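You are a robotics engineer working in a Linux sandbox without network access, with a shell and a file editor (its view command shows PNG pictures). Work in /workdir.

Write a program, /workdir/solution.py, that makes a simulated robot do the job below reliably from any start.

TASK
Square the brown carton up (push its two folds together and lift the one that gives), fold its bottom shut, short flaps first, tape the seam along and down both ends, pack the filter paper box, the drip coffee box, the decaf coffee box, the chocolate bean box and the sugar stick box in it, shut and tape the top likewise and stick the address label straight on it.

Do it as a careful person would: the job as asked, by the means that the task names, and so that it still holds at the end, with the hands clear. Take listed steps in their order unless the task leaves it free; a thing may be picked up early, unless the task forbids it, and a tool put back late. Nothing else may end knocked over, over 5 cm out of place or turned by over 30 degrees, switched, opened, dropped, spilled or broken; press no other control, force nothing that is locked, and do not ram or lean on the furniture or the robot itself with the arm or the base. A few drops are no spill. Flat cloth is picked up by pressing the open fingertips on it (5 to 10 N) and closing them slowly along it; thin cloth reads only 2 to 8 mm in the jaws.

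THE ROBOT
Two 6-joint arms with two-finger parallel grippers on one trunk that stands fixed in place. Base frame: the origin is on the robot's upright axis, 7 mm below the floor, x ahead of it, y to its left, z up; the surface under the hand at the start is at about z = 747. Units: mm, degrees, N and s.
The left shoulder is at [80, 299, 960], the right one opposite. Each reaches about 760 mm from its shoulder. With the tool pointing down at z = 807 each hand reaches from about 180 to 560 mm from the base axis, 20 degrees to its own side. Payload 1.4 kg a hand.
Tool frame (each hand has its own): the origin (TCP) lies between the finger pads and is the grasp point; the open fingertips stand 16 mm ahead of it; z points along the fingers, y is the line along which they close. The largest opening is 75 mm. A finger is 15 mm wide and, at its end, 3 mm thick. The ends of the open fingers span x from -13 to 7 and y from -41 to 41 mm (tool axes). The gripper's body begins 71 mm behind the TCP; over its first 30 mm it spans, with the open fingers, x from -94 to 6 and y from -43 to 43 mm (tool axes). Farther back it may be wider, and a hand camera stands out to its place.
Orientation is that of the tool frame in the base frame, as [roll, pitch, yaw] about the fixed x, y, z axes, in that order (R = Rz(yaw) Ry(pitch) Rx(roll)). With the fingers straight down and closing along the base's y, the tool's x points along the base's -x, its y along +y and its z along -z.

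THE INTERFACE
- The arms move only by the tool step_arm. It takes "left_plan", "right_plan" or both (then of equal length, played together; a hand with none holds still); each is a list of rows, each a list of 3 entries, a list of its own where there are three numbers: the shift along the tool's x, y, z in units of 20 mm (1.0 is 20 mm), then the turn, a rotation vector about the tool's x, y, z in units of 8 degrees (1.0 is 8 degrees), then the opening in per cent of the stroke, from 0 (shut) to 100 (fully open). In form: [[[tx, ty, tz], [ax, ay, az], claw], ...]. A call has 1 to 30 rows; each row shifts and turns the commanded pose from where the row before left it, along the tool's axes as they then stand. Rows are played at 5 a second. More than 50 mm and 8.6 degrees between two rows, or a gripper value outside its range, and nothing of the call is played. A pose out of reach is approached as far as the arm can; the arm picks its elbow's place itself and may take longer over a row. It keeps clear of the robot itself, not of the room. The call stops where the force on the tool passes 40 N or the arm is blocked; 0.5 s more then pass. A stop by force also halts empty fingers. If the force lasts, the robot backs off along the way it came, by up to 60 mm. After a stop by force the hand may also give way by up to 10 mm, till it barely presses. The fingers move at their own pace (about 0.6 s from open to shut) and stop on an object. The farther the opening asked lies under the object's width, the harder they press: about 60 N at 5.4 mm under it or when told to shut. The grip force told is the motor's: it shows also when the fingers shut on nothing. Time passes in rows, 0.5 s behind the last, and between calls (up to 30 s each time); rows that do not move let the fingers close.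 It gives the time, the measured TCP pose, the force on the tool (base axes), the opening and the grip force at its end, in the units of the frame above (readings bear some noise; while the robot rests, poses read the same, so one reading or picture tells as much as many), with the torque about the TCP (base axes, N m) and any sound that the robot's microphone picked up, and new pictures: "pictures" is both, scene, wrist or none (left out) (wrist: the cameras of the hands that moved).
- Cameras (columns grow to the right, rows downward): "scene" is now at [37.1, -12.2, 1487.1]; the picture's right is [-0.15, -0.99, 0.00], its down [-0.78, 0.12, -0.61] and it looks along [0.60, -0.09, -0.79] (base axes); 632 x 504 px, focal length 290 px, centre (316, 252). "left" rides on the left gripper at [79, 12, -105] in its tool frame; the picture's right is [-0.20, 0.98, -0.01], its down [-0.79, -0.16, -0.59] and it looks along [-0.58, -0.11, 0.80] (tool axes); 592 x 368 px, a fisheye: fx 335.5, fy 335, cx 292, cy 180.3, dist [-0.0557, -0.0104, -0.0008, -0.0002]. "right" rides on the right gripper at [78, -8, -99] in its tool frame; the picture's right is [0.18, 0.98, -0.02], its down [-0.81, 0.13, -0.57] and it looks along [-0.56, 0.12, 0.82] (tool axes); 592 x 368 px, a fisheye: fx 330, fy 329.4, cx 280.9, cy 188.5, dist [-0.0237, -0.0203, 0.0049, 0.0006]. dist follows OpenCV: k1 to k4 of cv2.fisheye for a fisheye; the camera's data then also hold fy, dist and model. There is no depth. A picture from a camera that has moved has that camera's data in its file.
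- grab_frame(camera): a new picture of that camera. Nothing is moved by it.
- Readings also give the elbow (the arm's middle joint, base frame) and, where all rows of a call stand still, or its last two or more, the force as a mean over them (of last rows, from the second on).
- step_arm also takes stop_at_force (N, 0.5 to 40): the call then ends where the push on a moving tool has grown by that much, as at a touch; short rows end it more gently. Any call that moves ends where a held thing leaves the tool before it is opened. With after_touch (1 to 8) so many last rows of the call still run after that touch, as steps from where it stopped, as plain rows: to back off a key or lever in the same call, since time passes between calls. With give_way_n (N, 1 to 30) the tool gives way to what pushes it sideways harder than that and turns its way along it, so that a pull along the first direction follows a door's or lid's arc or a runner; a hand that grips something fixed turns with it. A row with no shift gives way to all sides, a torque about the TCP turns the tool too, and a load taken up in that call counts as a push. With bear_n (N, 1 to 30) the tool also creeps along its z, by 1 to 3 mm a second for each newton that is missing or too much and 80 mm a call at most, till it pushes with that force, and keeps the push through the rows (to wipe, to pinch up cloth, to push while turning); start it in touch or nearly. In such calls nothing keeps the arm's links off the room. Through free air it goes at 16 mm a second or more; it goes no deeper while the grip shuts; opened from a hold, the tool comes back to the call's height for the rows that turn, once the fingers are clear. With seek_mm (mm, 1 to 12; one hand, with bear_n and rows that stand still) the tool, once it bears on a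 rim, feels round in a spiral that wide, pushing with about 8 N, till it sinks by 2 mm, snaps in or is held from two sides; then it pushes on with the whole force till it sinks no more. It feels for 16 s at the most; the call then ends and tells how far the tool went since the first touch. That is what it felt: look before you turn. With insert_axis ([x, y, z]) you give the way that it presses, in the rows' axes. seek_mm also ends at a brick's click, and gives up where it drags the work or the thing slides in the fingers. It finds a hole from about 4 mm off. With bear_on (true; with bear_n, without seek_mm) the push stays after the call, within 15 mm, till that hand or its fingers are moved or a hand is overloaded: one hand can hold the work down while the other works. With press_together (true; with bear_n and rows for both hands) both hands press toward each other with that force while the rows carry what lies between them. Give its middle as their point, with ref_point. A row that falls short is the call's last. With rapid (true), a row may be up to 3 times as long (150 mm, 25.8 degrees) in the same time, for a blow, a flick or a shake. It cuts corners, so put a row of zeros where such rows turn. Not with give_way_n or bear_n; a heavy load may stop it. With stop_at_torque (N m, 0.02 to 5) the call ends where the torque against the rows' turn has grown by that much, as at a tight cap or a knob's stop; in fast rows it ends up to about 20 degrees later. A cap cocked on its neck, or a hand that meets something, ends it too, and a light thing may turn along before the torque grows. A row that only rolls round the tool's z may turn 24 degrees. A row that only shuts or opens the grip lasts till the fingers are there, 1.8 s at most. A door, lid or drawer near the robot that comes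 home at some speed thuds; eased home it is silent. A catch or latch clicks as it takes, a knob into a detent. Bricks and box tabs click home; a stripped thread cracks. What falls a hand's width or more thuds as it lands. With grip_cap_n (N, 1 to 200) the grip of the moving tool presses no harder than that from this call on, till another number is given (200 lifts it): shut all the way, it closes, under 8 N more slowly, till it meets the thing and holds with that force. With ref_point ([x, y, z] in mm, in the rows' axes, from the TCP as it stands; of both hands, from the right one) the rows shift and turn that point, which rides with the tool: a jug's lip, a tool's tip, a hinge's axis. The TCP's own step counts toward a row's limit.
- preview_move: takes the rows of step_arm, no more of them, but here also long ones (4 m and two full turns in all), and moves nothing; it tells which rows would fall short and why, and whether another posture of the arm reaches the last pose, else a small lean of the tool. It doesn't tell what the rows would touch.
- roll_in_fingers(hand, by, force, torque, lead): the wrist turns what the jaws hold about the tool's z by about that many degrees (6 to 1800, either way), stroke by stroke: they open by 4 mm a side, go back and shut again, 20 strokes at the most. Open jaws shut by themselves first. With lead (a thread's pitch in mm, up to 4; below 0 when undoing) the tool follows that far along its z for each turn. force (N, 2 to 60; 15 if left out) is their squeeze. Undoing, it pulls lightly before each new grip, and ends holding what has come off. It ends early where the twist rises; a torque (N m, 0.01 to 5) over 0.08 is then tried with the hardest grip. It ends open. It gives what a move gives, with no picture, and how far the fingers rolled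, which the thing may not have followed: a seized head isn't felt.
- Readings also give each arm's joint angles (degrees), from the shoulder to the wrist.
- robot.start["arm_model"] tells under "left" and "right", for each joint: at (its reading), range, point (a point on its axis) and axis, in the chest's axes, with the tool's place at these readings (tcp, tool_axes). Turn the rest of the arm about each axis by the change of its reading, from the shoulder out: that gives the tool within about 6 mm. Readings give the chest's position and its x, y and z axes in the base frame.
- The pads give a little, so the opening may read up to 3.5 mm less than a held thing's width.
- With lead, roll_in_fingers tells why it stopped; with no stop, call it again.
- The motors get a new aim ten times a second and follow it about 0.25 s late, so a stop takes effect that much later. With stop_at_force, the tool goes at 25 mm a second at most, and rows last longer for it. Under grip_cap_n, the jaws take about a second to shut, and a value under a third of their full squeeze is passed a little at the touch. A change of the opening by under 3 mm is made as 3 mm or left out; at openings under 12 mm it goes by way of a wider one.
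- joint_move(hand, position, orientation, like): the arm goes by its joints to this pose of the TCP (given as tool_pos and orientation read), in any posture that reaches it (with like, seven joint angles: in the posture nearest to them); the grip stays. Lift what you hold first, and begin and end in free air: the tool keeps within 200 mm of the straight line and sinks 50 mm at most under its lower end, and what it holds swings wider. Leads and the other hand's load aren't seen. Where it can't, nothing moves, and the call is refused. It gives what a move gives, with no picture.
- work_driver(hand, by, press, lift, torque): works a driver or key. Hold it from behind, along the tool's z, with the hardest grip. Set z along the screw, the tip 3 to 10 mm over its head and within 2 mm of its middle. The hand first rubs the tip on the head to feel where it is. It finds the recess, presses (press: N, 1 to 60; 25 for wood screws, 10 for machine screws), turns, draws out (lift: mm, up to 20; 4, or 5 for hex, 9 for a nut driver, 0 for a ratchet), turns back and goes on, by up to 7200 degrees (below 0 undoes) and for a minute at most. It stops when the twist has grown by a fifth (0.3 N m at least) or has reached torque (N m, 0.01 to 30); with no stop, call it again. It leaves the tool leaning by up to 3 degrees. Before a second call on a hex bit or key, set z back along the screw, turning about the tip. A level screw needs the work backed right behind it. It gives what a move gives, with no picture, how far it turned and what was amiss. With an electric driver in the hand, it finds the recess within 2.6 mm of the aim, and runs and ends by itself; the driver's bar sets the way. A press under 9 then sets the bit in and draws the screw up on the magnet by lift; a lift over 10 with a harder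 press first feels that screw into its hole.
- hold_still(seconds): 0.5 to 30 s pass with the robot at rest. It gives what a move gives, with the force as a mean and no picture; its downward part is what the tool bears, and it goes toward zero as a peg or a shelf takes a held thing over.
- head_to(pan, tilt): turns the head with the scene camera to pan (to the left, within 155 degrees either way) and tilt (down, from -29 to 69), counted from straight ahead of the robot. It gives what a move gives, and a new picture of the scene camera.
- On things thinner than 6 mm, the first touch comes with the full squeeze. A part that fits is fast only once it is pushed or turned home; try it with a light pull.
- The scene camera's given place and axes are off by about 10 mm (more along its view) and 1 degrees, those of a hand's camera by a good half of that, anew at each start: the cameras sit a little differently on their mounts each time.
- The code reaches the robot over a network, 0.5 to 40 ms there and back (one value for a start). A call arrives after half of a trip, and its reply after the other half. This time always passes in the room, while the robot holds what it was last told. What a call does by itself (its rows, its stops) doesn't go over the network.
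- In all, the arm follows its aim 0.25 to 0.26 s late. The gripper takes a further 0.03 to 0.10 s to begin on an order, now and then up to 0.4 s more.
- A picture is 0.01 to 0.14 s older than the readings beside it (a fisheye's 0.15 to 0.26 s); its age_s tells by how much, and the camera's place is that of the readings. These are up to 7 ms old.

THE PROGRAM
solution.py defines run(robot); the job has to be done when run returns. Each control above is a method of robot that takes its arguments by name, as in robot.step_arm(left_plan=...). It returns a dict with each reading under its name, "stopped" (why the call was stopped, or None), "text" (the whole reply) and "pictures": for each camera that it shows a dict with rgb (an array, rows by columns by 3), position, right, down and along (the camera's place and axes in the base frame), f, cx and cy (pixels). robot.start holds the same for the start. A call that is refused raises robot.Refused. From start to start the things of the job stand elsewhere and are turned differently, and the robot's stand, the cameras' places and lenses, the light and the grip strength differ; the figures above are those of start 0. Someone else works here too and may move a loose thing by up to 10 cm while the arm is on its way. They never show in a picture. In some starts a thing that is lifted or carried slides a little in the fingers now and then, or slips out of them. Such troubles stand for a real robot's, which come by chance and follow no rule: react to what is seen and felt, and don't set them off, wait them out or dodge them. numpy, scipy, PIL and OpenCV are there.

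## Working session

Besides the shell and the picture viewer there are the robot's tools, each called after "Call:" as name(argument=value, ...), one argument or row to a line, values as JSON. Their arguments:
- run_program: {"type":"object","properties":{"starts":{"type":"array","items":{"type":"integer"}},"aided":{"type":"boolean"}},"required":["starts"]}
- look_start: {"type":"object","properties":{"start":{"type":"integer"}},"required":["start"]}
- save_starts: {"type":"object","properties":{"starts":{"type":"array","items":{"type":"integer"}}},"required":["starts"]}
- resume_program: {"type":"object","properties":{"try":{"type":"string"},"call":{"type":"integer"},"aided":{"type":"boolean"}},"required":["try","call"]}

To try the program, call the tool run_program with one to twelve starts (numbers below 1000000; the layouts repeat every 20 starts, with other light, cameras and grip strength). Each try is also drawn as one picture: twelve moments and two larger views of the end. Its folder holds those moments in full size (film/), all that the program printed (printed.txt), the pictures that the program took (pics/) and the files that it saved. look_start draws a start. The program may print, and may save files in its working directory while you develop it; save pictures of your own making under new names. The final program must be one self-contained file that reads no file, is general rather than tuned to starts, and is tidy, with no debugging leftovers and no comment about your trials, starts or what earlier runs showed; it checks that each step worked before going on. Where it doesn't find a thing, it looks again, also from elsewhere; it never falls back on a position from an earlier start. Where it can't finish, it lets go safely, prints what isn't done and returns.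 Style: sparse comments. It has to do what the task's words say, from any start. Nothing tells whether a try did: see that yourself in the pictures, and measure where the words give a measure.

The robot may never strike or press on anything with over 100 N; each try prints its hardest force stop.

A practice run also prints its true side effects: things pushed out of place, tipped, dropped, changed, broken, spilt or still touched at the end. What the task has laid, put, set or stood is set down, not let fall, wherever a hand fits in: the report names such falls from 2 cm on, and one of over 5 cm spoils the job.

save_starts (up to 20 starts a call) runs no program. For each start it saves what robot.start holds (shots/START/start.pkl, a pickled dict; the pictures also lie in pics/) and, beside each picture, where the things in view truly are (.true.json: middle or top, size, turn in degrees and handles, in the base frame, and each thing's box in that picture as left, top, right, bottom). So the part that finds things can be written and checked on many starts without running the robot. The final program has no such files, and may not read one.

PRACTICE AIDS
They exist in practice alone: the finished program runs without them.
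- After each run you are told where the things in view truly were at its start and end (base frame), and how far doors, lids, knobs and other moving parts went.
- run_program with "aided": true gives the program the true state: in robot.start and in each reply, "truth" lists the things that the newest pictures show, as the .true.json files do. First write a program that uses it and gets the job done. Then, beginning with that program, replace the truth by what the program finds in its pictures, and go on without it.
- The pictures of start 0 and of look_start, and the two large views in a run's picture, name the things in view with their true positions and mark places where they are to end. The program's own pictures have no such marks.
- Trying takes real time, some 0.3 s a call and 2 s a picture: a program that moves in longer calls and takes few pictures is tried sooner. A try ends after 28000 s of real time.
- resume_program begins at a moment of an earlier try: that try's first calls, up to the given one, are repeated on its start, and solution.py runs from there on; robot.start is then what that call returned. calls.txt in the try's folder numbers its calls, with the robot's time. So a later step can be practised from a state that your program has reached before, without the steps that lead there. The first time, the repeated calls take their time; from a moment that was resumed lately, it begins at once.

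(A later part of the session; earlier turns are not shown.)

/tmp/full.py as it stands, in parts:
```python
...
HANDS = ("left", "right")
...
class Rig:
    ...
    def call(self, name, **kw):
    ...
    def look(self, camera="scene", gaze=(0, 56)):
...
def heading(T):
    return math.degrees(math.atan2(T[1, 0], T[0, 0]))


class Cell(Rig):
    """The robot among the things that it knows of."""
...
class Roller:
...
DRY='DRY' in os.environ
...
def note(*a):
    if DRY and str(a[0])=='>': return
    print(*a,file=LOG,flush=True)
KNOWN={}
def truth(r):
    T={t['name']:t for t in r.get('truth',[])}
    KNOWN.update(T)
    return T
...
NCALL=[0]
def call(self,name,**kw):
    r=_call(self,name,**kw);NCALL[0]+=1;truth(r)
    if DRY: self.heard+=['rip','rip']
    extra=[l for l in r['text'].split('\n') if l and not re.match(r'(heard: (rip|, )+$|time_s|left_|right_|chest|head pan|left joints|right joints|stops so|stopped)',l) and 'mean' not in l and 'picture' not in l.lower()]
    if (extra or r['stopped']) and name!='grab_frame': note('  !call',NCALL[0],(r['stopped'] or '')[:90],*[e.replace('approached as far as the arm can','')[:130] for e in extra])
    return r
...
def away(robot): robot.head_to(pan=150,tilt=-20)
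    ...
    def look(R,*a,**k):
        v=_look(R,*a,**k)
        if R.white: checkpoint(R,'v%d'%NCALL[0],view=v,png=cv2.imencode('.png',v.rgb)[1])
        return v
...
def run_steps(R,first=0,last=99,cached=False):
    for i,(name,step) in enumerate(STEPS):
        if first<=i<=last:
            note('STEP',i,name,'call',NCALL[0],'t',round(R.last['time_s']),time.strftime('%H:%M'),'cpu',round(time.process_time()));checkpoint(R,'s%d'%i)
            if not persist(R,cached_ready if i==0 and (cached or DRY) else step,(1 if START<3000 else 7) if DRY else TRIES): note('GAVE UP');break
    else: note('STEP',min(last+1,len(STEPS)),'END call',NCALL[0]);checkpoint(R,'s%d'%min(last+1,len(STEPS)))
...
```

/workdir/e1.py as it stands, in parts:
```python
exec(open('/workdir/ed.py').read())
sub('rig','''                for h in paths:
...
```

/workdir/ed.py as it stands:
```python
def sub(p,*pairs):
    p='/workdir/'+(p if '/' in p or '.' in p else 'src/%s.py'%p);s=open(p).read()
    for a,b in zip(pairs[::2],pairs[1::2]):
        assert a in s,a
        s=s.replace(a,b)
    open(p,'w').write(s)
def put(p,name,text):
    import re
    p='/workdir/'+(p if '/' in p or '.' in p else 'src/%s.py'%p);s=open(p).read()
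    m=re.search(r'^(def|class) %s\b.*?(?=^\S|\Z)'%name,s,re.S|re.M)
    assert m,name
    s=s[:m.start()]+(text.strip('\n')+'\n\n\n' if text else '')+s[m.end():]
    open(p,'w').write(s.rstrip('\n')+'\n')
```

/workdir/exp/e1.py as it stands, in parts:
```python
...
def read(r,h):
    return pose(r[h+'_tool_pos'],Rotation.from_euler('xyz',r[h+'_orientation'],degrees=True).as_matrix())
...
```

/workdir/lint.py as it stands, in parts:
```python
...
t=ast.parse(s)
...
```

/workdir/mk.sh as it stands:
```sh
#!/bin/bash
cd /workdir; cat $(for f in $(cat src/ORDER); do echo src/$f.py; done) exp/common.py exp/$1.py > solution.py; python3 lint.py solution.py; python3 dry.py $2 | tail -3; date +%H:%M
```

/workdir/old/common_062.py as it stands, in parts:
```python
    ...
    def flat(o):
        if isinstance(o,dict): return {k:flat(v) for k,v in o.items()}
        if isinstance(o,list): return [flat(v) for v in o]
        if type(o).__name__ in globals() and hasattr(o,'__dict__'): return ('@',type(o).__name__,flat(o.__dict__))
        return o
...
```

View /workdir/runs/122_start924/film.png

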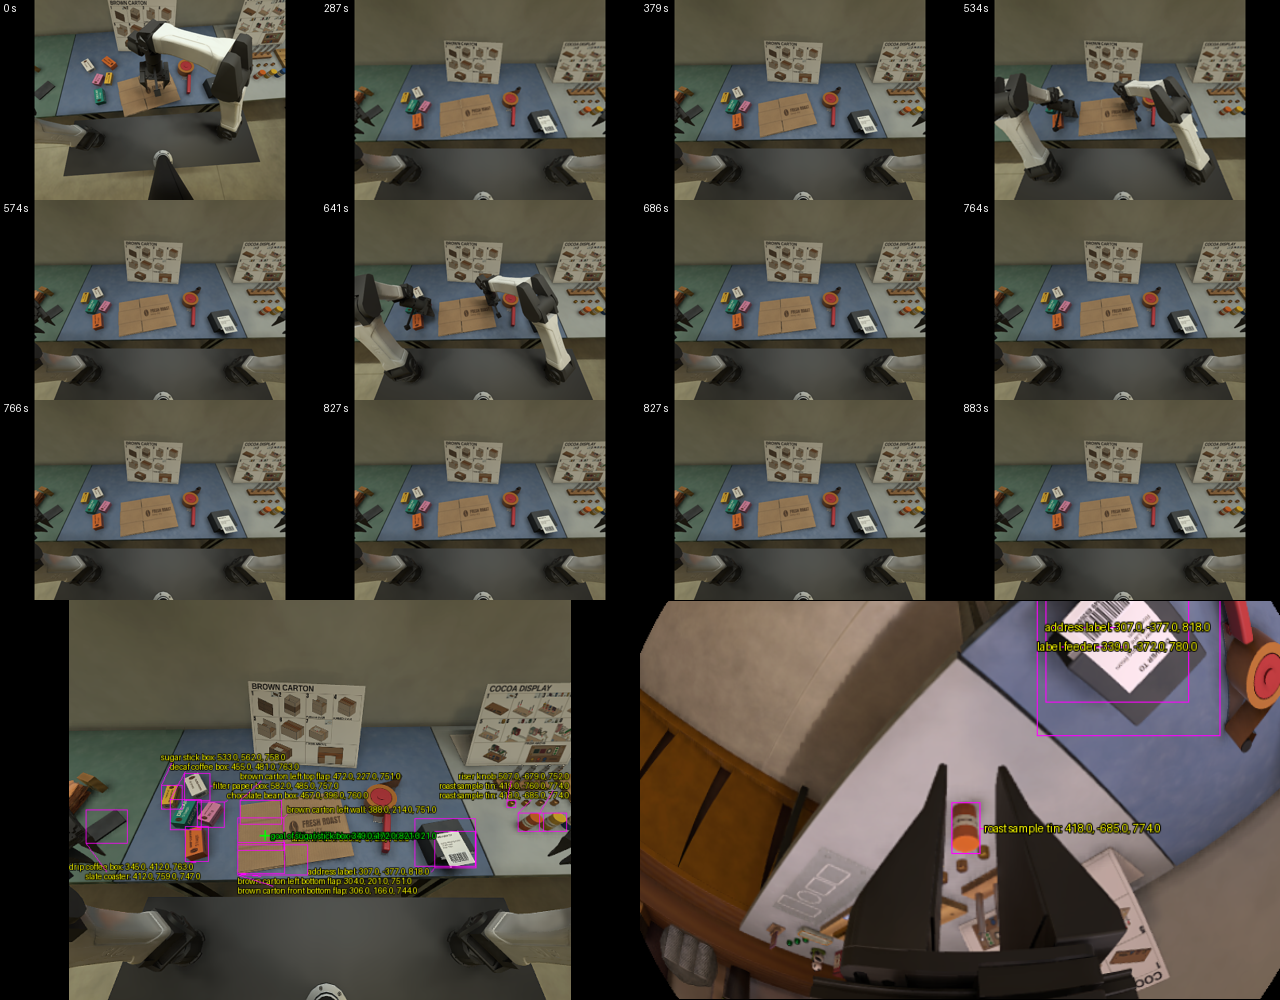

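```bash
cd /workdir && sed -n 1,150p src/fold.py; ls runs/122_start924/pics | wc -l; ls runs/122_start924/pics | tr '\n' ' ' | sed 's/[0-9]*_[a-z]*.json//g'
```

```text
SQUARED_AT = (410, 90, 8)
CREASE = (10, 20, 26, 30, 34, 38, 44, 52, 62, 75)


def squaring_stage(flat, v, angle, force=0, off=0, dip=None):
    """Fingertips at the two folds when the carton has opened by angle; the right fold is the one that rises."""
    shift = v[0] * np.interp(angle, (30, 90), (0, 1))
    left = vec(v[1], LONG / 2 - 1.5 + shift + off, np.interp(angle, (20, 45, 75), (0, 4, 10)))
    right = vec(v[1], shift - LONG / 2 - off, 1) + rx(-angle) @ vec(0, -150, 0)
    push = force * flat[:3, :3] @ (unit(left - right) if dip is None else rx(-dip)[:, 1])
    leans = (rx(-35) @ ry(-v[2]) @ rz(v[3]),
             rx(np.interp(angle, (20, 90), (-18, v[4]))) @ ry(-np.interp(angle, (30, 135), v[5:7])) @ rz(v[7]))
    return {h: Goal(flat @ tip(p, R @ DOWN), 0, f) for h, p, R, f in zip(HANDS, (left, right), leans, (-push * (1, 1, 0), push))}


def squaring_plan(cell, flat):
    solids, fist, others = cell.solids("carton", "table"), hand_balls(0), cell.solids("carton", "table", "trunk")
    usual = vec(np.clip(SQUARED_AT[1] - flat[1, 3], -130, 0), 0, 10, 0, -35, 15, 25, 0)

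    def score(v):
        stages = [squaring_stage(flat, v, 0, off=13)] + [squaring_stage(flat, v, a) for a in (45, 90, 136)]
        poses = [(h, s[h].T) for s in stages[:3] for h in HANDS] + [("right", stages[3]["right"].T)]
        poses += [(h, raised(stages[0][h].T, 50)) for h in HANDS]
        value = min([15, cell.apart(stages[2])] + [ease(h, T, fist, solids) for h, T in poses])
        value = min(value, others.room(Carton(flat @ pose((0, v[0], 0))).block.balls(60)) - 20)
        return value - np.dot(np.abs(v - usual), (0.01, 0.08, 0.04, 0.02, 0.06, 0.04, 0.04, 0.04))

    return search(score, (-200, -25, -5, -30, -35, -5, 5, -30), (40, 25, 35, 30, -15, 35, 50, 30), 14.9, 40, [usual])


def squaring_spot(cell):
    """A place for the flat carton with room for a hand between it and the tape gun, turned to suit the right arm."""
    places = (spot(cell, *SQUARED_AT) @ pose((0, y, 0), rz((y - 20) / 12)) for y in range(20, 200, 10))
    return best_of(places, lambda flat: Solids(cell.blocks["gun"]).room(flat_block(flat).balls(20)), 55)


def dragging_touch(cell, hand, places):
    balls, solids = hand_balls(40)[8:], cell.solids("carton")
    usual = vec(0, 110 * side(hand) - 75, -20 * side(hand), 10)

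    def touch(v):
        return tip((*v[:2], 11), slant(v[2], v[3], v[2])) @ pose((-7, 0, 0))

    def score(v):
        poses = [raised(P @ touch(v), z) for P in places for z in (0, 30)]
        return min([20, cell.inland(poses[0][:3, 3]) - 10] + [ease(hand, T, balls, solids) for T in poses]) - np.abs(v - usual).sum() / 30

    return touch(search(score, usual - (110, 40, 40, 5), usual + (110, 60, 40, 35), 19, 60, [usual])[1])


def drag_flat(cell, goal, force=8):
    start = cell.flat
    touches = {h: dragging_touch(cell, h, (start, goal)) for h in HANDS}

    def stage(share, z=0, press=0, pull=0):
        return {h: Goal(raised(blend(start, goal, share) @ H, z), 40, pull * unit((goal @ H - start @ H)[:3, 3]) - press * UP)
                for h, H in touches.items()}

    for h in HANDS:
        cell.travel(h, stage(0, 30)[h].T, 40)
    confirm_carton(cell)
    together(cell, [stage(0), stage(0, 0, force)] + [stage(s, 0, force, 0.3 * force) for s in (0, 0.25, 0.5, 0.75, 1)], speed=45, dwell=2)
    show(cell, 'dragged')
    together(cell, [stage(1, 0, force), stage(1), stage(1, 30)], speed=60)
    cell.flat, cell.blocks["carton"] = goal, [flat_block(goal)]


def square_up(cell):
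    flat = cell.flat
    value, v = squaring_plan(cell, flat)
    note('square', round(value), v.round())
    if value < -3:
        raise Trouble("the hands cannot get at the carton's folds")
    start = squaring_stage(flat, v, 0, off=13)
    for h in HANDS:
        cell.travel(h, raised(start[h].T, 50), 0)
    confirm_carton(cell)
    cell.settle(*HANDS)
    cell.move({h: [g.T, Goal(g.T, push=-3 * UP)] for h, g in start.items()}, speed=60, dwell=2)
    floor = {h: cell.at(h)[2, 3] - start[h].T[2, 3] + (h == "right") for h in HANDS}

    def stage(*a, **kw):
        goals = squaring_stage(flat, v, *a, **kw)
        for h in HANDS:
            goals[h].T = raised(goals[h].T, floor[h])
        return goals

    def span_after(*steps):
        together(cell, [stage(*a) for a in steps], speed=35, dwell=2)
        show(cell, 'open')
        return gap(*(cell.at(h) @ pose((0, 0, 16)) for h in HANDS))[0]

    shut = span_after((0, 0), (0, 7), (10, 9), (10, 12))
    for force in (16, 21) * cell.loosened + (27, 31, 35):
        span_after((10, force))
        if span_after((15, 0.85 * force), (22, min(20, 0.8 * force)), (30, min(15, 0.75 * force))) < shut - 7:
            cell.loosened = True
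            break
    else:
        together(cell, [stage(*a) for a in ((10, 9), (0, 7), (0, 0), (0, 0, 13))], speed=35)
        raise Trouble("the carton does not open")
    together(cell, [stage(*a) for a in ((45, 10), (60, 7), (75, 5), (90, 4))], speed=40)
    cell.move({"right": stage(95, 7, dip=72)["right"]}, dwell=2)
    cell.move({"left": [stage(90, off=3)["left"], raised(stage(90, off=30)["left"].T, 50)]}, speed=60)
    set_carton(cell, Carton(flat @ pose((0, v[0], 0))))
    cell.rest("left")
    cell.move({"right": [stage(*a, dip=75)["right"] for a in ((110, 6), (120, 5), (130, 4.5), (136, 4))]}, speed=40, dwell=50)
    show(cell, 'over', 'right')
    back = [stage(*a, dip=75)["right"] for a in ((125, 2), (110, 1), (100, 0))]
    cell.move({"right": back + [raised(back[-1].T, 35)]}, speed=40)


def spring(angle):
    """The force that it takes to fold a long flap this far; it eases once the crease has broken."""
    return np.interp(angle, (0, 10, 20, 30, 45, 75, 90), (0, 3, 4.5, 6, 6, 5, 6))


def flap_stroke(cell, hand, bearing, touch, width, style, last, usual, low, high, beside=()):
    """A function that gives the goal for pushing a flap at some angle; style(v, angle) turns the hand."""
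    hinge, solids, balls = cell.carton.hinge(bearing), cell.solids("carton"), hand_balls(width)

    def goal(v, angle, force=0):
        face = hinge @ pose((0, 0, 0), ry(-angle))
        return Goal(tip(apply(face, touch), cell.carton.place[:3, :3] @ style(v, angle)), width, -force * face[:3, 0])

    def score(v):
        room = [ease(hand, goal(v, a).T, balls, solids) for a in np.linspace(-25, last, 5)]
        room += [cell.apart({hand: goal(v, a, spring(a)), other(hand): mate}) + 10 for a, mate in beside]
        return min(25, *room) - np.abs(v - usual).sum() / 10

    value, v = search(score, low, high, 24.9, 20, [usual])
    note('flap', bearing, round(value), v.round())
    if value < 0:
        raise Trouble("the %s hand cannot get at the carton's flap" % hand)
    return lambda *a: goal(v, *a)


def short_stroke(cell, hand, last):
    """While the carton is loose, the hands push a little toward its sharp corners, against its spring."""
    def style(v, angle):
        tilt, lean = np.interp(angle, (45, 110, 170), (81, 35, 12)), np.interp(angle, (35, 110), v[:2])
        return rx(-side(hand) * tilt) @ ry(-lean) @ axes(-UP, x=(0, side(hand), 0)) @ rz(v[2])

    touch = (6, 11 * (cell.carton.flaps[0, 0] < 45), 55)
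    return flap_stroke(cell, hand, 90 * side(hand), touch, 0, style, last, (16, 12, 0), (5, -5, -20), (21, 14, 20))


def long_strokes(cell):
268
 000_left.png  000_right.png  000_scene.png  004_scene.png  005_scene.png  006_scene.png  007_scene.png  008_scene.png  009_scene.png  011_left.png  014_left.png  016_left.png  018_left.png  021_left.png  023_left.png  026_left.png  028_left.png  030_left.png  033_left.png  035_left.png  039_right.png  042_right.png  044_right.png  046_right.png  049_right.png  051_right.png  054_right.png  056_right.png  058_right.png  061_right.png  063_right.png  066_scene.png  067_scene.png  068_scene.png  069_scene.png  070_scene.png  071_scene.png  077_left.png  090_scene.png  096_left.png  099_scene.png  100_scene.png  101_scene.png  102_scene.png  104_left.png  107_scene.png  109_left.png  116_left.png  124_scene.png  125_scene.png  126_scene.png  127_scene.png  128_scene.png  130_left.png  138_left.png  148_scene.png  149_scene.png  150_scene.png  151_scene.png  152_scene.png  157_left.png  169_scene.png  174_left.png  186_scene.png  189_scene.png  197_scene.png  198_scene.png  199_scene.png  200_scene.png  201_scene.png  202_scene.png  203_scene.png  206_scene.png  227_scene.png  230_scene.png  231_scene.png  232_scene.png  233_scene.png  234_scene.png  235_scene.png  238_scene.png  245_scene.png  246_scene.png  249_scene.png  273_scene.png  274_scene.png  275_scene.png  276_scene.png  277_scene.png  280_scene.png  303_scene.png  304_scene.png  305_scene.png  306_scene.png  307_scene.png  310_scene.png  334_scene.png  335_scene.png  336_scene.png  337_scene.png  338_scene.png  341_scene.png  348_scene.png  349_scene.png  352_scene.png  374_scene.png  375_scene.png  376_scene.png  377_scene.png  378_scene.png  381_scene.png  405_scene.png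  406_scene.png  407_scene.png  408_scene.png  409_scene.png  412_scene.png  419_scene.png  420_scene.png  423_scene.png  447_scene.png  448_scene.png  449_scene.png  450_scene.png  451_scene.png  454_scene.png  474_scene.png  477_scene.png  478_scene.png  479_scene.png  480_scene.png  481_scene.png  482_scene.png  485_scene.png 
```

```bash
cd /workdir && ls runs/122_start924; sed -n '200,275p' runs/122_start924/calls.txt | cut -c1-260
```

```text
calls.txt
film
film.png
pics
printed.txt
solution.py
200 349.1 s grab_frame
201 351.8 s step_arm
202 353.9 s step_arm
203 353.9 s grab_frame
204 354.1 s grab_frame
205 354.2 s grab_frame
206 354.3 s grab_frame
207 354.5 s grab_frame
208 356.6 s grab_frame
209 361.4 s step_arm
210 365.9 s step_arm
211 365.9 s grab_frame
212 369.2 s step_arm
213 370.9 s step_arm
214 373.7 s step_arm
215 374.4 s joint_move
216 378.3 s step_arm
217 379.0 s joint_move
218 379.1 s grab_frame
219 379.3 s grab_frame
220 387.0 s step_arm
221 391.4 s step_arm
222 391.4 s grab_frame
223 392.3 s step_arm
224 393.0 s step_arm
225 393.7 s step_arm
226 395.9 s step_arm
227 398.6 s step_arm
228 399.7 s step_arm
229 402.2 s step_arm
230 404.7 s step_arm
231 407.2 s step_arm
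232 409.8 s step_arm
233 412.3 s step_arm
234 414.8 s step_arm
235 417.3 s step_arm
236 419.8 s step_arm
237 420.5 s joint_move
238 421.2 s joint_move
239 423.4 s step_arm
240 425.5 s step_arm
241 428.2 s step_arm
242 428.9 s joint_move
243 432.9 s step_arm
244 433.6 s joint_move
245 433.6 s grab_frame
246 433.7 s grab_frame
247 433.8 s grab_frame
248 434.1 s grab_frame
249 436.2 s grab_frame
250 444.0 s step_arm
251 448.4 s step_arm
252 448.4 s grab_frame
253 449.4 s step_arm
254 450.1 s step_arm
255 452.2 s step_arm
256 455.0 s step_arm
257 456.3 s step_arm
258 458.8 s step_arm
259 461.3 s step_arm
260 463.9 s step_arm
261 466.4 s step_arm
262 468.9 s step_arm
263 471.4 s step_arm
264 473.9 s step_arm
265 476.4 s step_arm
266 477.2 s joint_move
267 477.9 s joint_move
268 480.0 s step_arm
269 482.1 s step_arm
270 484.8 s step_arm
271 485.6 s joint_move
272 489.5 s step_arm
273 490.2 s joint_move
274 490.2 s grab_frame
275 490.4 s grab_frame
```

```bash
cd /workdir && cat src/rig.py; cat src/move.py | sed -n 1,40p; cat exp/common.py
```

```text
class Trouble(Exception):
    pass


def reading(reply, hand):
    R = Rotation.from_euler("xyz", reply[hand + "_orientation"], degrees=True).as_matrix()
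    return FOOTING[hand] @ pose(reply[hand + "_tool_pos"], R)


def gap(A, B):
    return np.linalg.norm(B[:3, 3] - A[:3, 3]), np.linalg.norm(logr(A[:3, :3].T @ B[:3, :3]))


def nudge(a):
    return pose(a[:3], rotv(a[3:6]))


DOWN = axes((0, 0, -1), x=(-1, 0, 0))
STIFFNESS = np.radians([80.0, 80.0, 80.0, 10.0, 10.0, 10.0])
FRICTION = vec(0.33, 0.85, 0.6, 0.55, 0.55, 0.6)
SAG = vec(0, 0.1, 0.02, 0.35, 0.4, 0.3)
BACKLASH = vec(0.17, 0.04, 0, 0.04, 0.07, 0.05)
STROKE = 75.0


def droop(hand, q):
    weight = vec(0, 0, -10)
    lever = chain(hand, q)[-1][:3, :3] @ vec(-0.035, 0, -0.1)
    return SAG * (jacobian(hand, q).T @ np.r_[weight, np.cross(lever, weight)])


class Arm:
    """One arm: its calibration, and what it was last told."""

    def __init__(self, hand, reply):
        self.hand = hand
        self.mount = inv(reading(reply, hand)) @ View(reply["pictures"][hand]).T
        self.sent = reading(reply, hand)
        self.q = solve_arm(hand, self.sent)[0]
        self.heading = np.zeros(6)
        self.trim = np.zeros(6)
        self.push = np.zeros(6)
        self.load = (0.0, np.zeros(3))
        self.width = min(STROKE, reply[hand + "_opening"])

    def true_pose(self, q):
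        return chain(self.hand, q + ZERO[self.hand] + droop(self.hand, q) - BACKLASH * self.heading)[-1]

    @property
    def aim(self):
        return chain(self.hand, self.q + ZERO[self.hand] + droop(self.hand, self.q))[-1]

    def motor_angles(self, T):
        q, margin = solve_arm(self.hand, T)
        if margin < -3:
            raise Trouble("the %s hand cannot reach %s" % (self.hand, T[:3, 3].round()))
        return q - ZERO[self.hand] - droop(self.hand, q)

    def strain(self, q, T, push):
        lift = self.load[0] * UP
        return jacobian(self.hand, q).T @ (push + np.r_[lift, np.cross(T[:3, :3] @ self.load[1] / 1000, lift)]) / STIFFNESS

    def strained(self, goal):
        q = solve_arm(self.hand, goal.T)[0]
        return q + self.strain(q, goal.T, goal.push) - ZERO[self.hand]

    def rows(self, T, width, push):
        """Rows toward true pose T, led so as to beat the joints' friction and to push as asked."""
        q = self.motor_angles(T)
        self.heading = np.clip(self.heading + 5 * (q - self.q), -1, 1)
        self.trim *= np.exp(-np.abs(q - self.q) / 3)
        self.q, self.width, self.push = q, width, push
        lead = (FRICTION + BACKLASH) * self.heading + self.trim + self.strain(q, T, push)
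        q = np.clip(q + lead, LIMITS[:, 0] + 0.3, LIMITS[:, 1] - 0.3)
        q[2] = max(q[2], FORE_BEND + 8)
        return chain(self.hand, q)[-1]


class Rig:
    def __init__(self, robot):
        self.robot = robot
        self.last = robot.start
        self.arms = {h: Arm(h, robot.start) for h in HANDS}
        self.head, self.gaze = np.eye(4), None
        self.white = {}
        self.heard = []

    def call(self, name, **kw):
        reply = getattr(self.robot, name)(**kw)
        for line in reply["text"].splitlines():
            if line.startswith("heard: "):
                self.heard += line[7:].split(", ")
        if "left_tool_pos" in reply:
            self.last = reply
        return reply

    def joints(self, hand):
        return solve_arm(hand, reading(self.last, hand))[0]

    def at(self, hand):
        return self.arms[hand].true_pose(self.joints(hand))

    def aim(self, hand):
        return self.arms[hand].aim

    def opening(self, hand):
        return self.last[hand + "_opening"]

    def play(self, paths, **kw):
        """paths: for each hand a list of (true pose, opening in mm, wrench), all of one length."""
        goals = {h: [(self.arms[h].rows(*step), step[1]) for step in path] for h, path in paths.items()}
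        marks = {h: [(self.arms[h].sent, None)] for h in paths}
        for i in range(len(next(iter(paths.values())))):
            spans = [gap(marks[h][-1][0], goals[h][i][0]) for h in paths]
            n = max(1, math.ceil(max(max(d / 49, a / 8.4) for d, a in spans)))
            for h in paths:
                A, (B, width) = marks[h][-1][0], goals[h][i]
                marks[h] += [(blend(A, B, (k + 1) / n), width) for k in range(n)]
        total = len(next(iter(marks.values()))) - 1
        size = math.ceil(total / math.ceil(total / 30))
        for first in range(0, total, size):
            plans = {}
            for h in paths:
                part = marks[h][first:first + size + 1]
                steps = [(inv(A) @ B, width) for (A, _), (B, width) in zip(part, part[1:])]
                plans[h + "_plan"] = [[(D[:3, 3] / 20).tolist(), (logr(D[:3, :3]) / 8).tolist(),
                                       float(np.clip(100 * width / STROKE, 0, 100))] for D, width in steps]
                self.arms[h].sent = part[-1][0]
            try:
                reply = self.call("step_arm", **plans, **kw)
            except self.robot.Refused as refusal:
                reply = {"stopped": str(refusal)}
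            if reply["stopped"] or "out of reach" in reply["text"]:
                for h in HANDS if reply["stopped"] else paths:
                    self.arms[h].sent = reading(self.last, h)
                    self.resync(h)
                if reply["stopped"] or max(map(float, re.findall(r"short by ([\d.]+) mm", reply["text"])), default=99) > 10:
                    for h in paths:
                        self.arms[h].q, self.arms[h].trim, self.arms[h].push = self.joints(h), np.zeros(6), np.zeros(6)
                    raise Trouble(reply["stopped"] or "an arm fell short of its goal")

    def resync(self, hand):
        """Makes the robot's commanded pose known again: it drifts over many rows, and a stop resets it for both arms."""
        now = reading(self.last, hand)
        try:
            self.call("joint_move", hand=hand, position=list(self.last[hand + "_tool_pos"]),
                      orientation=list(self.last[hand + "_orientation"]), like=list(self.last[hand + "_joint angles"]))
            self.arms[hand].sent = now
        except self.robot.Refused as refusal:
            print("The %s arm keeps its last aim: %s" % (hand, refusal))

    def leg(self, hand, A, B, speed, joints):
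        d, a = gap(A, B)
        n = max(1, math.ceil(max(5 * d / speed, a / min(7.5, max(2.5, speed / 12)))))
        if not joints:
            return n, lambda s: blend(A, B, s)
        qa, qb = solve_arm(hand, A)[0], solve_arm(hand, B)[0]
        return math.ceil(1.1 * n), lambda s: chain(hand, qa + s * (qb - qa))[-1]

    def move(self, goals, speed=150, joints=False, dwell=0, **kw):
        """goals: for each hand a list of Goal; the hands pass their goals together."""
        goals = {h: [g if isinstance(g, Goal) else Goal(g) for g in (G if isinstance(G, list) else [G])]
                 for h, G in goals.items()}
        now = {h: (self.aim(h), self.arms[h].width, self.arms[h].push) for h in goals}
        paths = {h: [] for h in goals}
        for i in range(max(map(len, goals.values()))):
            stage = {h: G[min(i, len(G) - 1)] for h, G in goals.items()}
            pace = min([g.speed for g in stage.values() if g.speed] or [speed])
            for h, g in stage.items():
                self.arms[h].motor_angles(g.T)
            legs = {h: self.leg(h, now[h][0], g.T, pace, joints) for h, g in stage.items()}
            n = max([k for k, _ in legs.values()]
                    + [math.ceil(np.linalg.norm((g.push - now[h][2])[:3]) / 4) for h, g in stage.items()])
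            for h, g in stage.items():
                _, width, push = now[h]
                width = width if g.width is None else g.width
                paths[h] += [(legs[h][1](s), width, push + s * (g.push - push)) for s in np.arange(1, n + 1) / n]
                now[h] = (g.T, width, g.push)
        for h, path in paths.items():
            path += path[-1:] * dwell
            for T, _, _ in path:
                if solve_arm(h, T)[1] < -3:
                    raise Trouble("the %s hand cannot pass %s" % (h, T[:3, 3].round()))
        return self.play(paths, **kw)

    def go(self, hand, T, width=None, push=None, **kw):
        return self.move({hand: Goal(T, width, push)}, **kw)

    def grip(self, hand, width, **kw):
        arm = self.arms[hand]
        return self.play({hand: [(arm.aim, width, arm.push)] * (8 if kw else 4)}, **kw)

    def settle(self, *hands, within=1.2, tries=3):
        for _ in range(tries):
            off = [h for h in hands if gap(self.at(h), self.aim(h))[0] > within]
            if not off:
                break
            for h in off:
                arm = self.arms[h]
                error = arm.q + BACKLASH * arm.heading - self.joints(h)
                far = np.abs(error) > 0.1
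                flip = far & (np.sign(error) * arm.heading < 0.9)
                arm.trim = np.clip(np.where(flip, 0, arm.trim + 0.8 * error * far), -2, 2)
                arm.heading = np.where(far, np.sign(error), arm.heading)
            self.play({h: [(self.aim(h), self.arms[h].width, self.arms[h].push)] for h in off})

    def look(self, camera="scene", gaze=(0, 56)):
        if camera == "scene" and gaze != self.gaze:
            self.call("head_to", pan=gaze[0], tilt=gaze[1])
            self.gaze = gaze
        view = View(self.call("grab_frame", camera=camera)["pictures"][camera])
        view.camera, view.white = camera, self.white.get(camera)
        if camera == "scene":
            view.given = view.T
            view.T = view.T @ self.head
        else:
            view.q, view.heading = self.joints(camera), self.arms[camera].heading.copy()
            view.T = self.at(camera) @ self.arms[camera].mount
        view.hands = {h: (solve_arm(h, self.at(h))[0], self.opening(h)) for h in HANDS}
        return view


class Goal:
    """A true tool pose, an opening, and a force (base axes) to exert at a point (tool axes)."""

    def __init__(self, T, width=None, push=None, speed=None, at=(0, 0, 14)):
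        self.T, self.width, self.speed = T, width, speed
        self.push = np.zeros(6) if push is None else np.r_[push, np.cross(T[:3, :3] @ at / 1000, push)]


BENCH, FOLDING, SEALING = (462, 135, -2), (460, 115, 5), (479, 105, -6)


def spot(cell, x, y, yaw=0):
    return pose((x, y, cell.table), rz(yaw))


def together(cell, stages, **kw):
    return cell.move({h: [stage[h] for stage in stages] for h in HANDS}, **kw)


def carton_path(before, after, steps):
    """Poses of the carton's body on its way, each with the angle that it has rolled over its far lower edge."""
    rolled, way = after.turns - before.turns, []
    A, B = before.place @ pose((rolled * after.height, 0, 0)), after.place @ pose((-rolled * before.height, 0, 0))
    for s in np.linspace(0, 1, steps + 1):
        lift, angle = rolled * np.interp(s, (0, 0.55, 0.75), (8, 10, 14 if after.turns == 1 else 1)), 90 * rolled * s
        edge = blend(A, B, min(1, s + 0.6 * rolled * s)) @ pose((0, 0, lift), ry(angle))
        way.append((edge @ inv(A) @ before.body, angle))
    return [(before.body, 0)] + way + [(after.body, 90 * rolled)]


def fist_on(hand, after, v, K, angle, off=0):
    """A fist on an end wall, level enough not to skid. Set off from each other, the fists keep a loose carton square."""
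    s, facing = side(hand), axes(UP, x=np.cross(K[:3, 1], UP))
    x, z, spun = {1: (10 * s, -35, 52), 2: (52, 11, 32), 3: (-8, 39, 40)}[after.turns]
    spin = v[2] - s * min(angle, spun)
    return tip(apply(K, (x, s * (LONG / 2 + off), z)), facing @ rz(s * v[0]) @ rx(s * v[1]) @ axes((0, -s, 0), x=UP) @ rz(spin))


def fist_plan(cell, hand, before, after):
    fist, solids, path = hand_balls(0), cell.solids("carton"), carton_path(before, after, 3)
    marks = path + [(*path[0], 22), (*path[-1], 22)]

    def score(v):
        wall = Solids([Block(before.body, (400, LONG, 400))]).room(moved(fist_on(hand, after, v, *path[0]), fist[10:]))
        room = [ease(hand, fist_on(hand, after, v, *mark), fist, solids) for mark in marks]
        return min(20, 4 * wall, *room) - abs(v[0] - 20) / 3 - abs(v[1] - 3) / 3

import time, os, sys, json, pickle, re, traceback
np.set_printoptions(precision=1,suppress=True,linewidth=200)
START=int(re.search(r'start(\d+)',os.getcwd()).group(1)) if 'start' in os.getcwd() else -1
DRY='DRY' in os.environ
LOG=open('log.txt','w')
def note(*a):
    if DRY and str(a[0])=='>': return
    print(*a,file=LOG,flush=True)
KNOWN={}
def truth(r):
    T={t['name']:t for t in r.get('truth',[])}
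    KNOWN.update(T)
    return T
def cstate(r):
    T=truth(r);s=''
    if 'brown carton' in T: c=T['brown carton'];s+='C%s y%g t%g '%(np.array(c['centre']).astype(int),c['yaw'],c['tilt'])
    for n,t in sorted(T.items()):
        if 'now' in t and abs(t['now'])>2.5 and 'carton' in n and not n.endswith('t wall'): s+=''.join(w[0] for w in n.split()[2:])+'=%.0f '%t['now']
    return s
def show(R,tag,hands=HANDS):
    if DRY: return
    r=R.last
    s='%s t=%.0f '%(tag,r['time_s'])
    for h in ([hands] if isinstance(hands,str) else hands):
        s+='%s%s e%s F%s o%.0f '%(h[0],R.at(h)[:3,3].round().astype(int),(R.at(h)[:3,3]-R.aim(h)[:3,3]).round().astype(int),np.array(r[h+'_force']).round().astype(int),r[h+'_opening'])
    note(re.sub(r'\[ +','[',re.sub(r' +',' ',s)),cstate(R.call('grab_frame',camera='scene')))
_call=Rig.call
NCALL=[0]
def call(self,name,**kw):
    r=_call(self,name,**kw);NCALL[0]+=1;truth(r)
    if DRY: self.heard+=['rip','rip']
    extra=[l for l in r['text'].split('\n') if l and not re.match(r'(heard: (rip|, )+$|time_s|left_|right_|chest|head pan|left joints|right joints|stops so|stopped)',l) and 'mean' not in l and 'picture' not in l.lower()]
    if (extra or r['stopped']) and name!='grab_frame': note('  !call',NCALL[0],(r['stopped'] or '')[:90],*[e.replace('approached as far as the arm can','')[:130] for e in extra])
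    return r
Rig.call=call
_play=Rig.play
def play(self,paths,**kw):
    q={h:solve_arm(h,self.arms[h].sent)[0] for h in HANDS};m=999
    for i in range(0,len(next(iter(paths.values()))),2):
        for h,p in paths.items(): g=Goal(p[i][0]);g.push=p[i][2];q[h]=self.arms[h].strained(g)
        m=min(m,Solids([],moved(inv(FOOTING['left']),arm_balls('left',q['left'],PALM,True))).room(moved(inv(FOOTING['right']),arm_balls('right',q['right'],PALM,True))))
    j=min(solve_arm(h,T)[1] for h,p in paths.items() for T,_,_ in p)
    if j<0.5: note('  edge',round(j,1),*[f.name for f in traceback.extract_stack()[-5:-2]])
    if m<33: note('  tight',round(m),*['%s:%d'%(f.name,f.lineno) for f in traceback.extract_stack()[-5:-2]])
    return _play(self,paths,**kw)
Rig.play=play
def where(): return ' '.join('%s:%d'%(f.name,f.lineno) for f in traceback.extract_tb(sys.exc_info()[2])[1:5])
def away(robot): robot.head_to(pan=150,tilt=-20)
def flat_(o):
    if isinstance(o,dict): return {k:flat_(v) for k,v in o.items()}
    if isinstance(o,list): return [flat_(v) for v in o]
    if type(o).__name__ in ('Cell','Arm','Block','Carton','View'): return ('@',type(o).__name__,flat_({k:v for k,v in o.__dict__.items() if k not in('robot','last','rgb')}))
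    return o
def back_(o):
    if isinstance(o,dict): return {k:back_(v) for k,v in o.items()}
    if isinstance(o,list): return [back_(v) for v in o]
    if isinstance(o,tuple) and len(o)==3 and isinstance(o[0],str) and o[0]=='@':
        c=globals()[o[1]];x=c.__new__(c);x.__dict__.update(back_(o[2]));return x
    return o
def checkpoint(R,name,**extra):
    pickle.dump(dict(cal=(ZERO,FOOTING),cell=flat_(R),known=KNOWN,n=NCALL[0],start=START,extra=flat_(extra)),open('ck_%s.pkl'%name,'wb'))
def resumed(robot,path):
    d=pickle.load(open(path,'rb'));R=back_(d['cell']);R.robot=robot;R.last=robot.start
    R.white={k:(tuple(w)+(0.27,))[:4] for k,w in R.white.items()}
    R.__dict__={'crowded':False,'retrying':False,'creased':[False,False],'gun_out':False,'lost_over_carton':None,**R.__dict__}
    KNOWN.update(d['known']);NCALL[0]=d['n'];ZERO.update(d['cal'][0]);FOOTING.update(d['cal'][1])
    if DRY:
        for h in HANDS:
            T=inv(FOOTING[h])@R.arms[h].sent;robot.put(h,T[:3,3],Rotation.from_matrix(T[:3,:3]));robot.r[h+'_opening']=R.arms[h].width
        R.last=dict(robot.r)
    return R,back_(d['extra'])
def tpose(n):
    t=KNOWN[n];return pose(t['centre'],rz(t['yaw']))
def bstate(R,name,F,h='left'):
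    if DRY: return
    seen=name in truth(R.call('grab_frame',camera=h));t=KNOWN[name];D=inv(F)@tpose(name);note('   ',name[:5],D[:3,3].round(),round(wrap(heading(D),180)),'tilt',t['tilt'],'' if seen else 'UNSEEN')
def bnote(R,name,b):
    if DRY: return
    if not b: return note('    none',NCALL[0])
    D=inv(tpose(name))@b.T;note('    err',NCALL[0],D[:2,3].round(),round(wrap(heading(D),180)),b.size[2],'tilt',KNOWN[name]['tilt'])
def snap(R,tag):
    if DRY: return
    h='right' if tag=='off' else 'left';R.look(h);R.look();t=KNOWN['address label'];note(tag,NCALL[0],(R.at(h)[:3,3]-R.aim(h)[:3,3]).round(),np.round(R.last[h+'_force']),round(R.opening(h),1),np.round(t['centre']),'y',t['yaw'],'t',t['tilt'])
def cached_ready(R):
    d=pickle.load(open('/workdir/cal/%d.pkl'%(START%20),'rb'));R.head=d['head']
    for h in HANDS: ZERO[h],R.arms[h].mount,FOOTING[h]=d[h];R.arms[h].sent=FOOTING[h]@R.arms[h].sent
    for h in HANDS: R.go(h, chain(h, vec(*PARK))[-1], STROKE, joints=True, speed=200)
    R.__dict__.update(back_(pickle.load(open('/workdir/cal/%d_seen.pkl'%(START%20),'rb'))))
    if DRY and START>=2000:
        dz=DICE.uniform(727,756)-R.table;R.table+=dz;note('table',round(R.table))
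        for k in ('flat','gun_home','label'): setattr(R,k,raised(getattr(R,k),dz))
        for k,g in R.blocks.items():
            for b in g*(k!='trunk'): b.T=raised(b.T,dz)
if DRY:
    Rig.at=lambda s,h:s.aim(h)
    Rig.joints=lambda s,h:s.arms[h].q
    Rig.opening=lambda s,h:s.arms[h].width or (getattr(s,'dry_width',22) if s.holding[h] in BOXES or sys._getframe(1).f_code.co_name in('take_box','grip_gun') else 22 if s.holding[h] else 3)
    if 'KEEP' not in os.environ:
        Rig.look=lambda *a,**k:None
        find_gun_in=lambda c,v,*a:c.gun_home
        find_label_in=lambda c,v,*a:c.label
        find_flat_in=lambda c,v:c.flat
        DICE=np.random.default_rng(START);J=float(START>=2000)
        def find_carton_in(c,v,*a):
            if not hasattr(c.carton,'seen'):
                c.carton.place=c.carton.place@pose((*J*DICE.uniform(-6,6,2),0),rz(J*DICE.uniform(-3.5,3.5)));c.carton.seen=1
            return c.carton
        find_box_in=lambda c,v,n:(c.blocks[n][0],1-(START>=3000 and DICE.random()<.05))
        def find_box_closely(c,v,n,g): close_look(c,n,g.T[:3,3]);return g
        def scatter(c,n,size,at,r,turn):
            for _ in range(200):
                b=lying(c,(*(at[:2,3]+DICE.uniform(*r)*rz(DICE.uniform(0,360))[:2,0]),heading(at)+DICE.uniform(-turn,turn)),size)
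                if c.solids(n,'table').room(b.balls(15))>1 and c.inland(b.balls()).min()>10 and np.linalg.norm(b.T[:2,3]-(80,299))<690: c.blocks[n]=[b];note('  scatter',n[:5],b.T[:2,3].round(),round(heading(b.T)),size);return True
        EVENTS=[0]
        def confirm_box(c,h,n):
            b=c.blocks[n][0]
            if START>=3000 and EVENTS[0]<3+2*(START>=6000) and DICE.random()<0.15+.1*(START>=6000) and scatter(c,n,b.size,b.T,(40,100),20): EVENTS[0]+=1;raise Trouble('moved')
            return b.T
        def bstate(c,n,F,h='left'):
            if START>=3000 and EVENTS[0]<4+3*(START>=6000) and c.holding[h]==n and DICE.random()<0.15+.15*(START>=6000) and scatter(c,n,BOXES[n][[0,2,1] if DICE.random()<.3 else [0,1,2]],F,(0,120),60):
                EVENTS[0]+=1;c.hold(h);raise Trouble('slipped')
        def find_fallen_gun_in(c,v,*a):
            G=c.blocks['gun'][0].T@pose((90,18,5))
            return G if abs(G[2,2])<.5 else spot(c,*G[:2,3],heading(G))@GUN_RESTS[int(G[2,2]<0)]
        find_gun_in=find_fallen_gun_in
        find_handle_in=lambda c,v,G:G
        seam_is_taped=lambda c:True
        fit_label=lambda c,e,p,s:e@pose(p+J*vec(*DICE.uniform(-4,4,2),0),rz(J*DICE.uniform(-6,6)))@pose(-p)
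        see_held_gun=lambda R,h:R.at(h)@inv(pose(GUN_GRIPS[h][:3,3])@nudge(J*DICE.uniform(-1,1,6)*(9,4,3,3,2,4))@pose(-GUN_GRIPS[h][:3,3])@GUN_GRIPS[h])
else:
    _look=Rig.look
    def look(R,*a,**k):
        v=_look(R,*a,**k)
        if R.white: checkpoint(R,'v%d'%NCALL[0],view=v,png=cv2.imencode('.png',v.rgb)[1])
        return v
    Rig.look=look
    _see_carton=see_carton
    def see_carton(R,*a):
        P0=R.carton.place;c=_see_carton(R,*a);D=inv(P0)@c.place;s=''
        if 'brown carton' in KNOWN:
            t=KNOWN['brown carton'];yaw=wrap(t['yaw']+90,180)
            p=np.array(t['centre'])-rz(yaw)@ry(90*c.turns+90)@vec(77,3,0);s='err %s %d tilt %g'%((c.place[:2,3]-p[:2]).round(),round(heading(c.place)-yaw),t['tilt'])
        note('carton@%d'%NCALL[0],c.turns,c.place[:2,3].round(),round(heading(c.place)),'off',D[:2,3].round(),round(heading(D)),'shear',round(c.shear),c.flaps[c.turns//2].round(),s)
        return c
def run_steps(R,first=0,last=99,cached=False):
    for i,(name,step) in enumerate(STEPS):
        if first<=i<=last:
            note('STEP',i,name,'call',NCALL[0],'t',round(R.last['time_s']),time.strftime('%H:%M'),'cpu',round(time.process_time()));checkpoint(R,'s%d'%i)
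            if not persist(R,cached_ready if i==0 and (cached or DRY) else step,(1 if START<3000 else 7) if DRY else TRIES): note('GAVE UP');break
    else: note('STEP',min(last+1,len(STEPS)),'END call',NCALL[0]);checkpoint(R,'s%d'%min(last+1,len(STEPS)))
TRIES=5
def vnote(*a):
    if 'KEEP' in os.environ: note(*a)
```

```bash
cd /workdir && ls runs/122_start924/film; cat exp/full.py; cat > exp/xsq.py <<'EOF'
_show=show
def show(R,tag,*a):
    _show(R,tag,*a)
    if tag=='open' and not DRY and not hasattr(R,'shot'):
        R.shot=1;R.look('left');R.look('right');note('  shot',NCALL[0])
_sq=square_up
def square_up(R):
    if not DRY:
        truth(R.call('grab_frame',camera='scene'));t=KNOWN['brown carton'] if 'brown carton' in KNOWN else None
        note('flat',R.flat[:3,3],round(heading(R.flat),1),'table',R.table,'true',t and (t['centre'],t['yaw']))
    _sq(R)
TRIES=2
def run(robot):
    R=Cell(robot);truth(robot.start)
    try: run_steps(R,0,2)
    except Exception: note('CRASH',traceback.format_exc()[-900:])
    away(robot)
EOF
python3 - <<'EOF'
exec(open('/workdir/ed.py').read())
sub('fold','''(h == "right") for h in HANDS}
''','''(h == "right") for h in HANDS}
    note('floor', floor)
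''')
EOF
./mk.sh xsq
```

```text
00_0s.png
01_287s.png
02_379s.png
03_534s.png
04_574s.png
05_641s.png
06_686s.png
07_764s.png
08_766s.png
09_827s.png
10_827s.png
11_883s.png
def run(robot):
    R=Cell(robot);truth(robot.start)
    try: run_steps(R)
    except Exception: note('CRASH',traceback.format_exc()[-900:])
    away(robot)
STEP 3 END call 59
STEP 3 END call 59
dry ok
10:45
```

Call:
run_program(
  starts=[924],
  aided=true,
)

```text
start 924: the program ran to its end; ended at 345 s after 209 calls; force stops 0; side effects: none; picture: runs/123_start924/film.png
truly, at the start (base frame, mm): brown carton middle [342.0, 140.0, 744.0], turned -76.0 degrees; filter paper box middle [582.0, 485.0, 757.0], turned -145.0 degrees; brown carton inside top [298.0, 130.0, 821.0], turned -76.0 degrees; drip coffee box middle [590.0, 333.0, 763.0], turned 47.0 degrees; decaf coffee box middle [332.0, 370.0, 763.0], turned 13.0 degrees; chocolate bean box middle [457.0, 396.0, 760.0], turned -18.0 degrees; sugar stick box middle [462.0, 328.0, 758.0], turned 176.0 degrees; address label middle [307.0, -377.0, 818.0], turned -80.0 degrees; brown carton back bottom flap middle [291.0, -27.0, 754.0], turned to 0.0 degrees (shut 90.0, open 0.0); brown carton back wall middle [378.0, -5.0, 754.0], turned to 178.0 degrees (shut 90.0, open 0.0); brown carton front bottom flap middle [255.0, 119.0, 744.0], turned to 0.0 degrees (shut 90.0, open 0.0); brown carton left bottom flap middle [251.0, 154.0, 751.0], turned to 0.0 degrees (shut 90.0, open 0.0); brown carton left wall middle [333.0, 174.0, 751.0], turned to 2.0 degrees (shut 90.0, open 0.0); brown carton back top flap middle [464.0, 16.0, 754.0], turned to 0.0 degrees (shut 90.0, open 0.0); brown carton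 front top flap middle [428.0, 162.0, 744.0], turned to 0.0 degrees (shut 90.0, open 0.0); brown carton left top flap middle [416.0, 195.0, 751.0], turned to 0.0 degrees (shut 90.0, open 0.0)
truly, at the end (base frame, mm): brown carton middle [392.0, 199.0, 744.0], turned -81.0 degrees; filter paper box middle [582.0, 485.0, 757.0], turned -145.0 degrees; brown carton inside top [348.0, 191.0, 821.0], turned -81.0 degrees; drip coffee box middle [344.0, 434.0, 763.0], turned 109.0 degrees; decaf coffee box middle [455.0, 482.0, 763.0], turned -6.0 degrees; chocolate bean box middle [457.0, 396.0, 760.0], turned -18.0 degrees; sugar stick box middle [528.0, 560.0, 758.0], turned -177.0 degrees; address label middle [307.0, -377.0, 818.0], turned -80.0 degrees; label feeder middle [339.0, -372.0, 780.0], turned -80.0 degrees; roast sample tin middle [418.0, -685.0, 774.0], turned -89.0 degrees; brown carton left bottom flap middle [303.0, 220.0, 751.0], turned to 0.1 degrees (shut 90.0, open 0.0); brown carton left wall middle [386.0, 233.0, 751.0], turned to 2.0 degrees (shut 90.0, open 0.0); brown carton front bottom flap middle [304.0, 184.0, 744.0], turned to 0.0 degrees (shut 90.0, open 0.0); brown carton left top flap middle [470.0, 247.0, 751.0], turned to 0.1 degrees (shut 90.0, open 0.0)
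truly, parts that move: brown carton back bottom flap turns from 90 (shut) to 0 (open) degrees: 0 at the start, 0 to 0.2 on the way, 0.2 at the end; brown carton back wall turns from 90 (shut) to 0 (open) degrees: 178 at the start, 177.9 to 178 on the way, 178 at the end; brown carton front bottom flap turns from 90 (shut) to 0 (open) degrees: 0 at the start, 0 to 0 on the way, 0 at the end; brown carton left bottom flap turns from 90 (shut) to 0 (open) degrees: 0 at the start, 0 to 0.1 on the way, 0.1 at the end; brown carton left wall turns from 90 (shut) to 0 (open) degrees: 2 at the start, 2 to 2.1 on the way, 2 at the end; brown carton back top flap turns from 90 (shut) to 0 (open) degrees: 0 at the start, 0 to 0.2 on the way, 0.2 at the end; brown carton front top flap turns from 90 (shut) to 0 (open) degrees: 0 at the start, 0 to 0 on the way, 0 at the end; brown carton left top flap turns from 90 (shut) to 0 (open) degrees: 0 at the start, 0 to 0.1 on the way, 0.1 at the end
Trouble: the sugar stick box is not where it was.
Trouble: stopped in row 10 (right hand): the arm was blocked (hand on something outside); the commanded pose is now the measured one.
Trouble: the carton does not stay open.
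```

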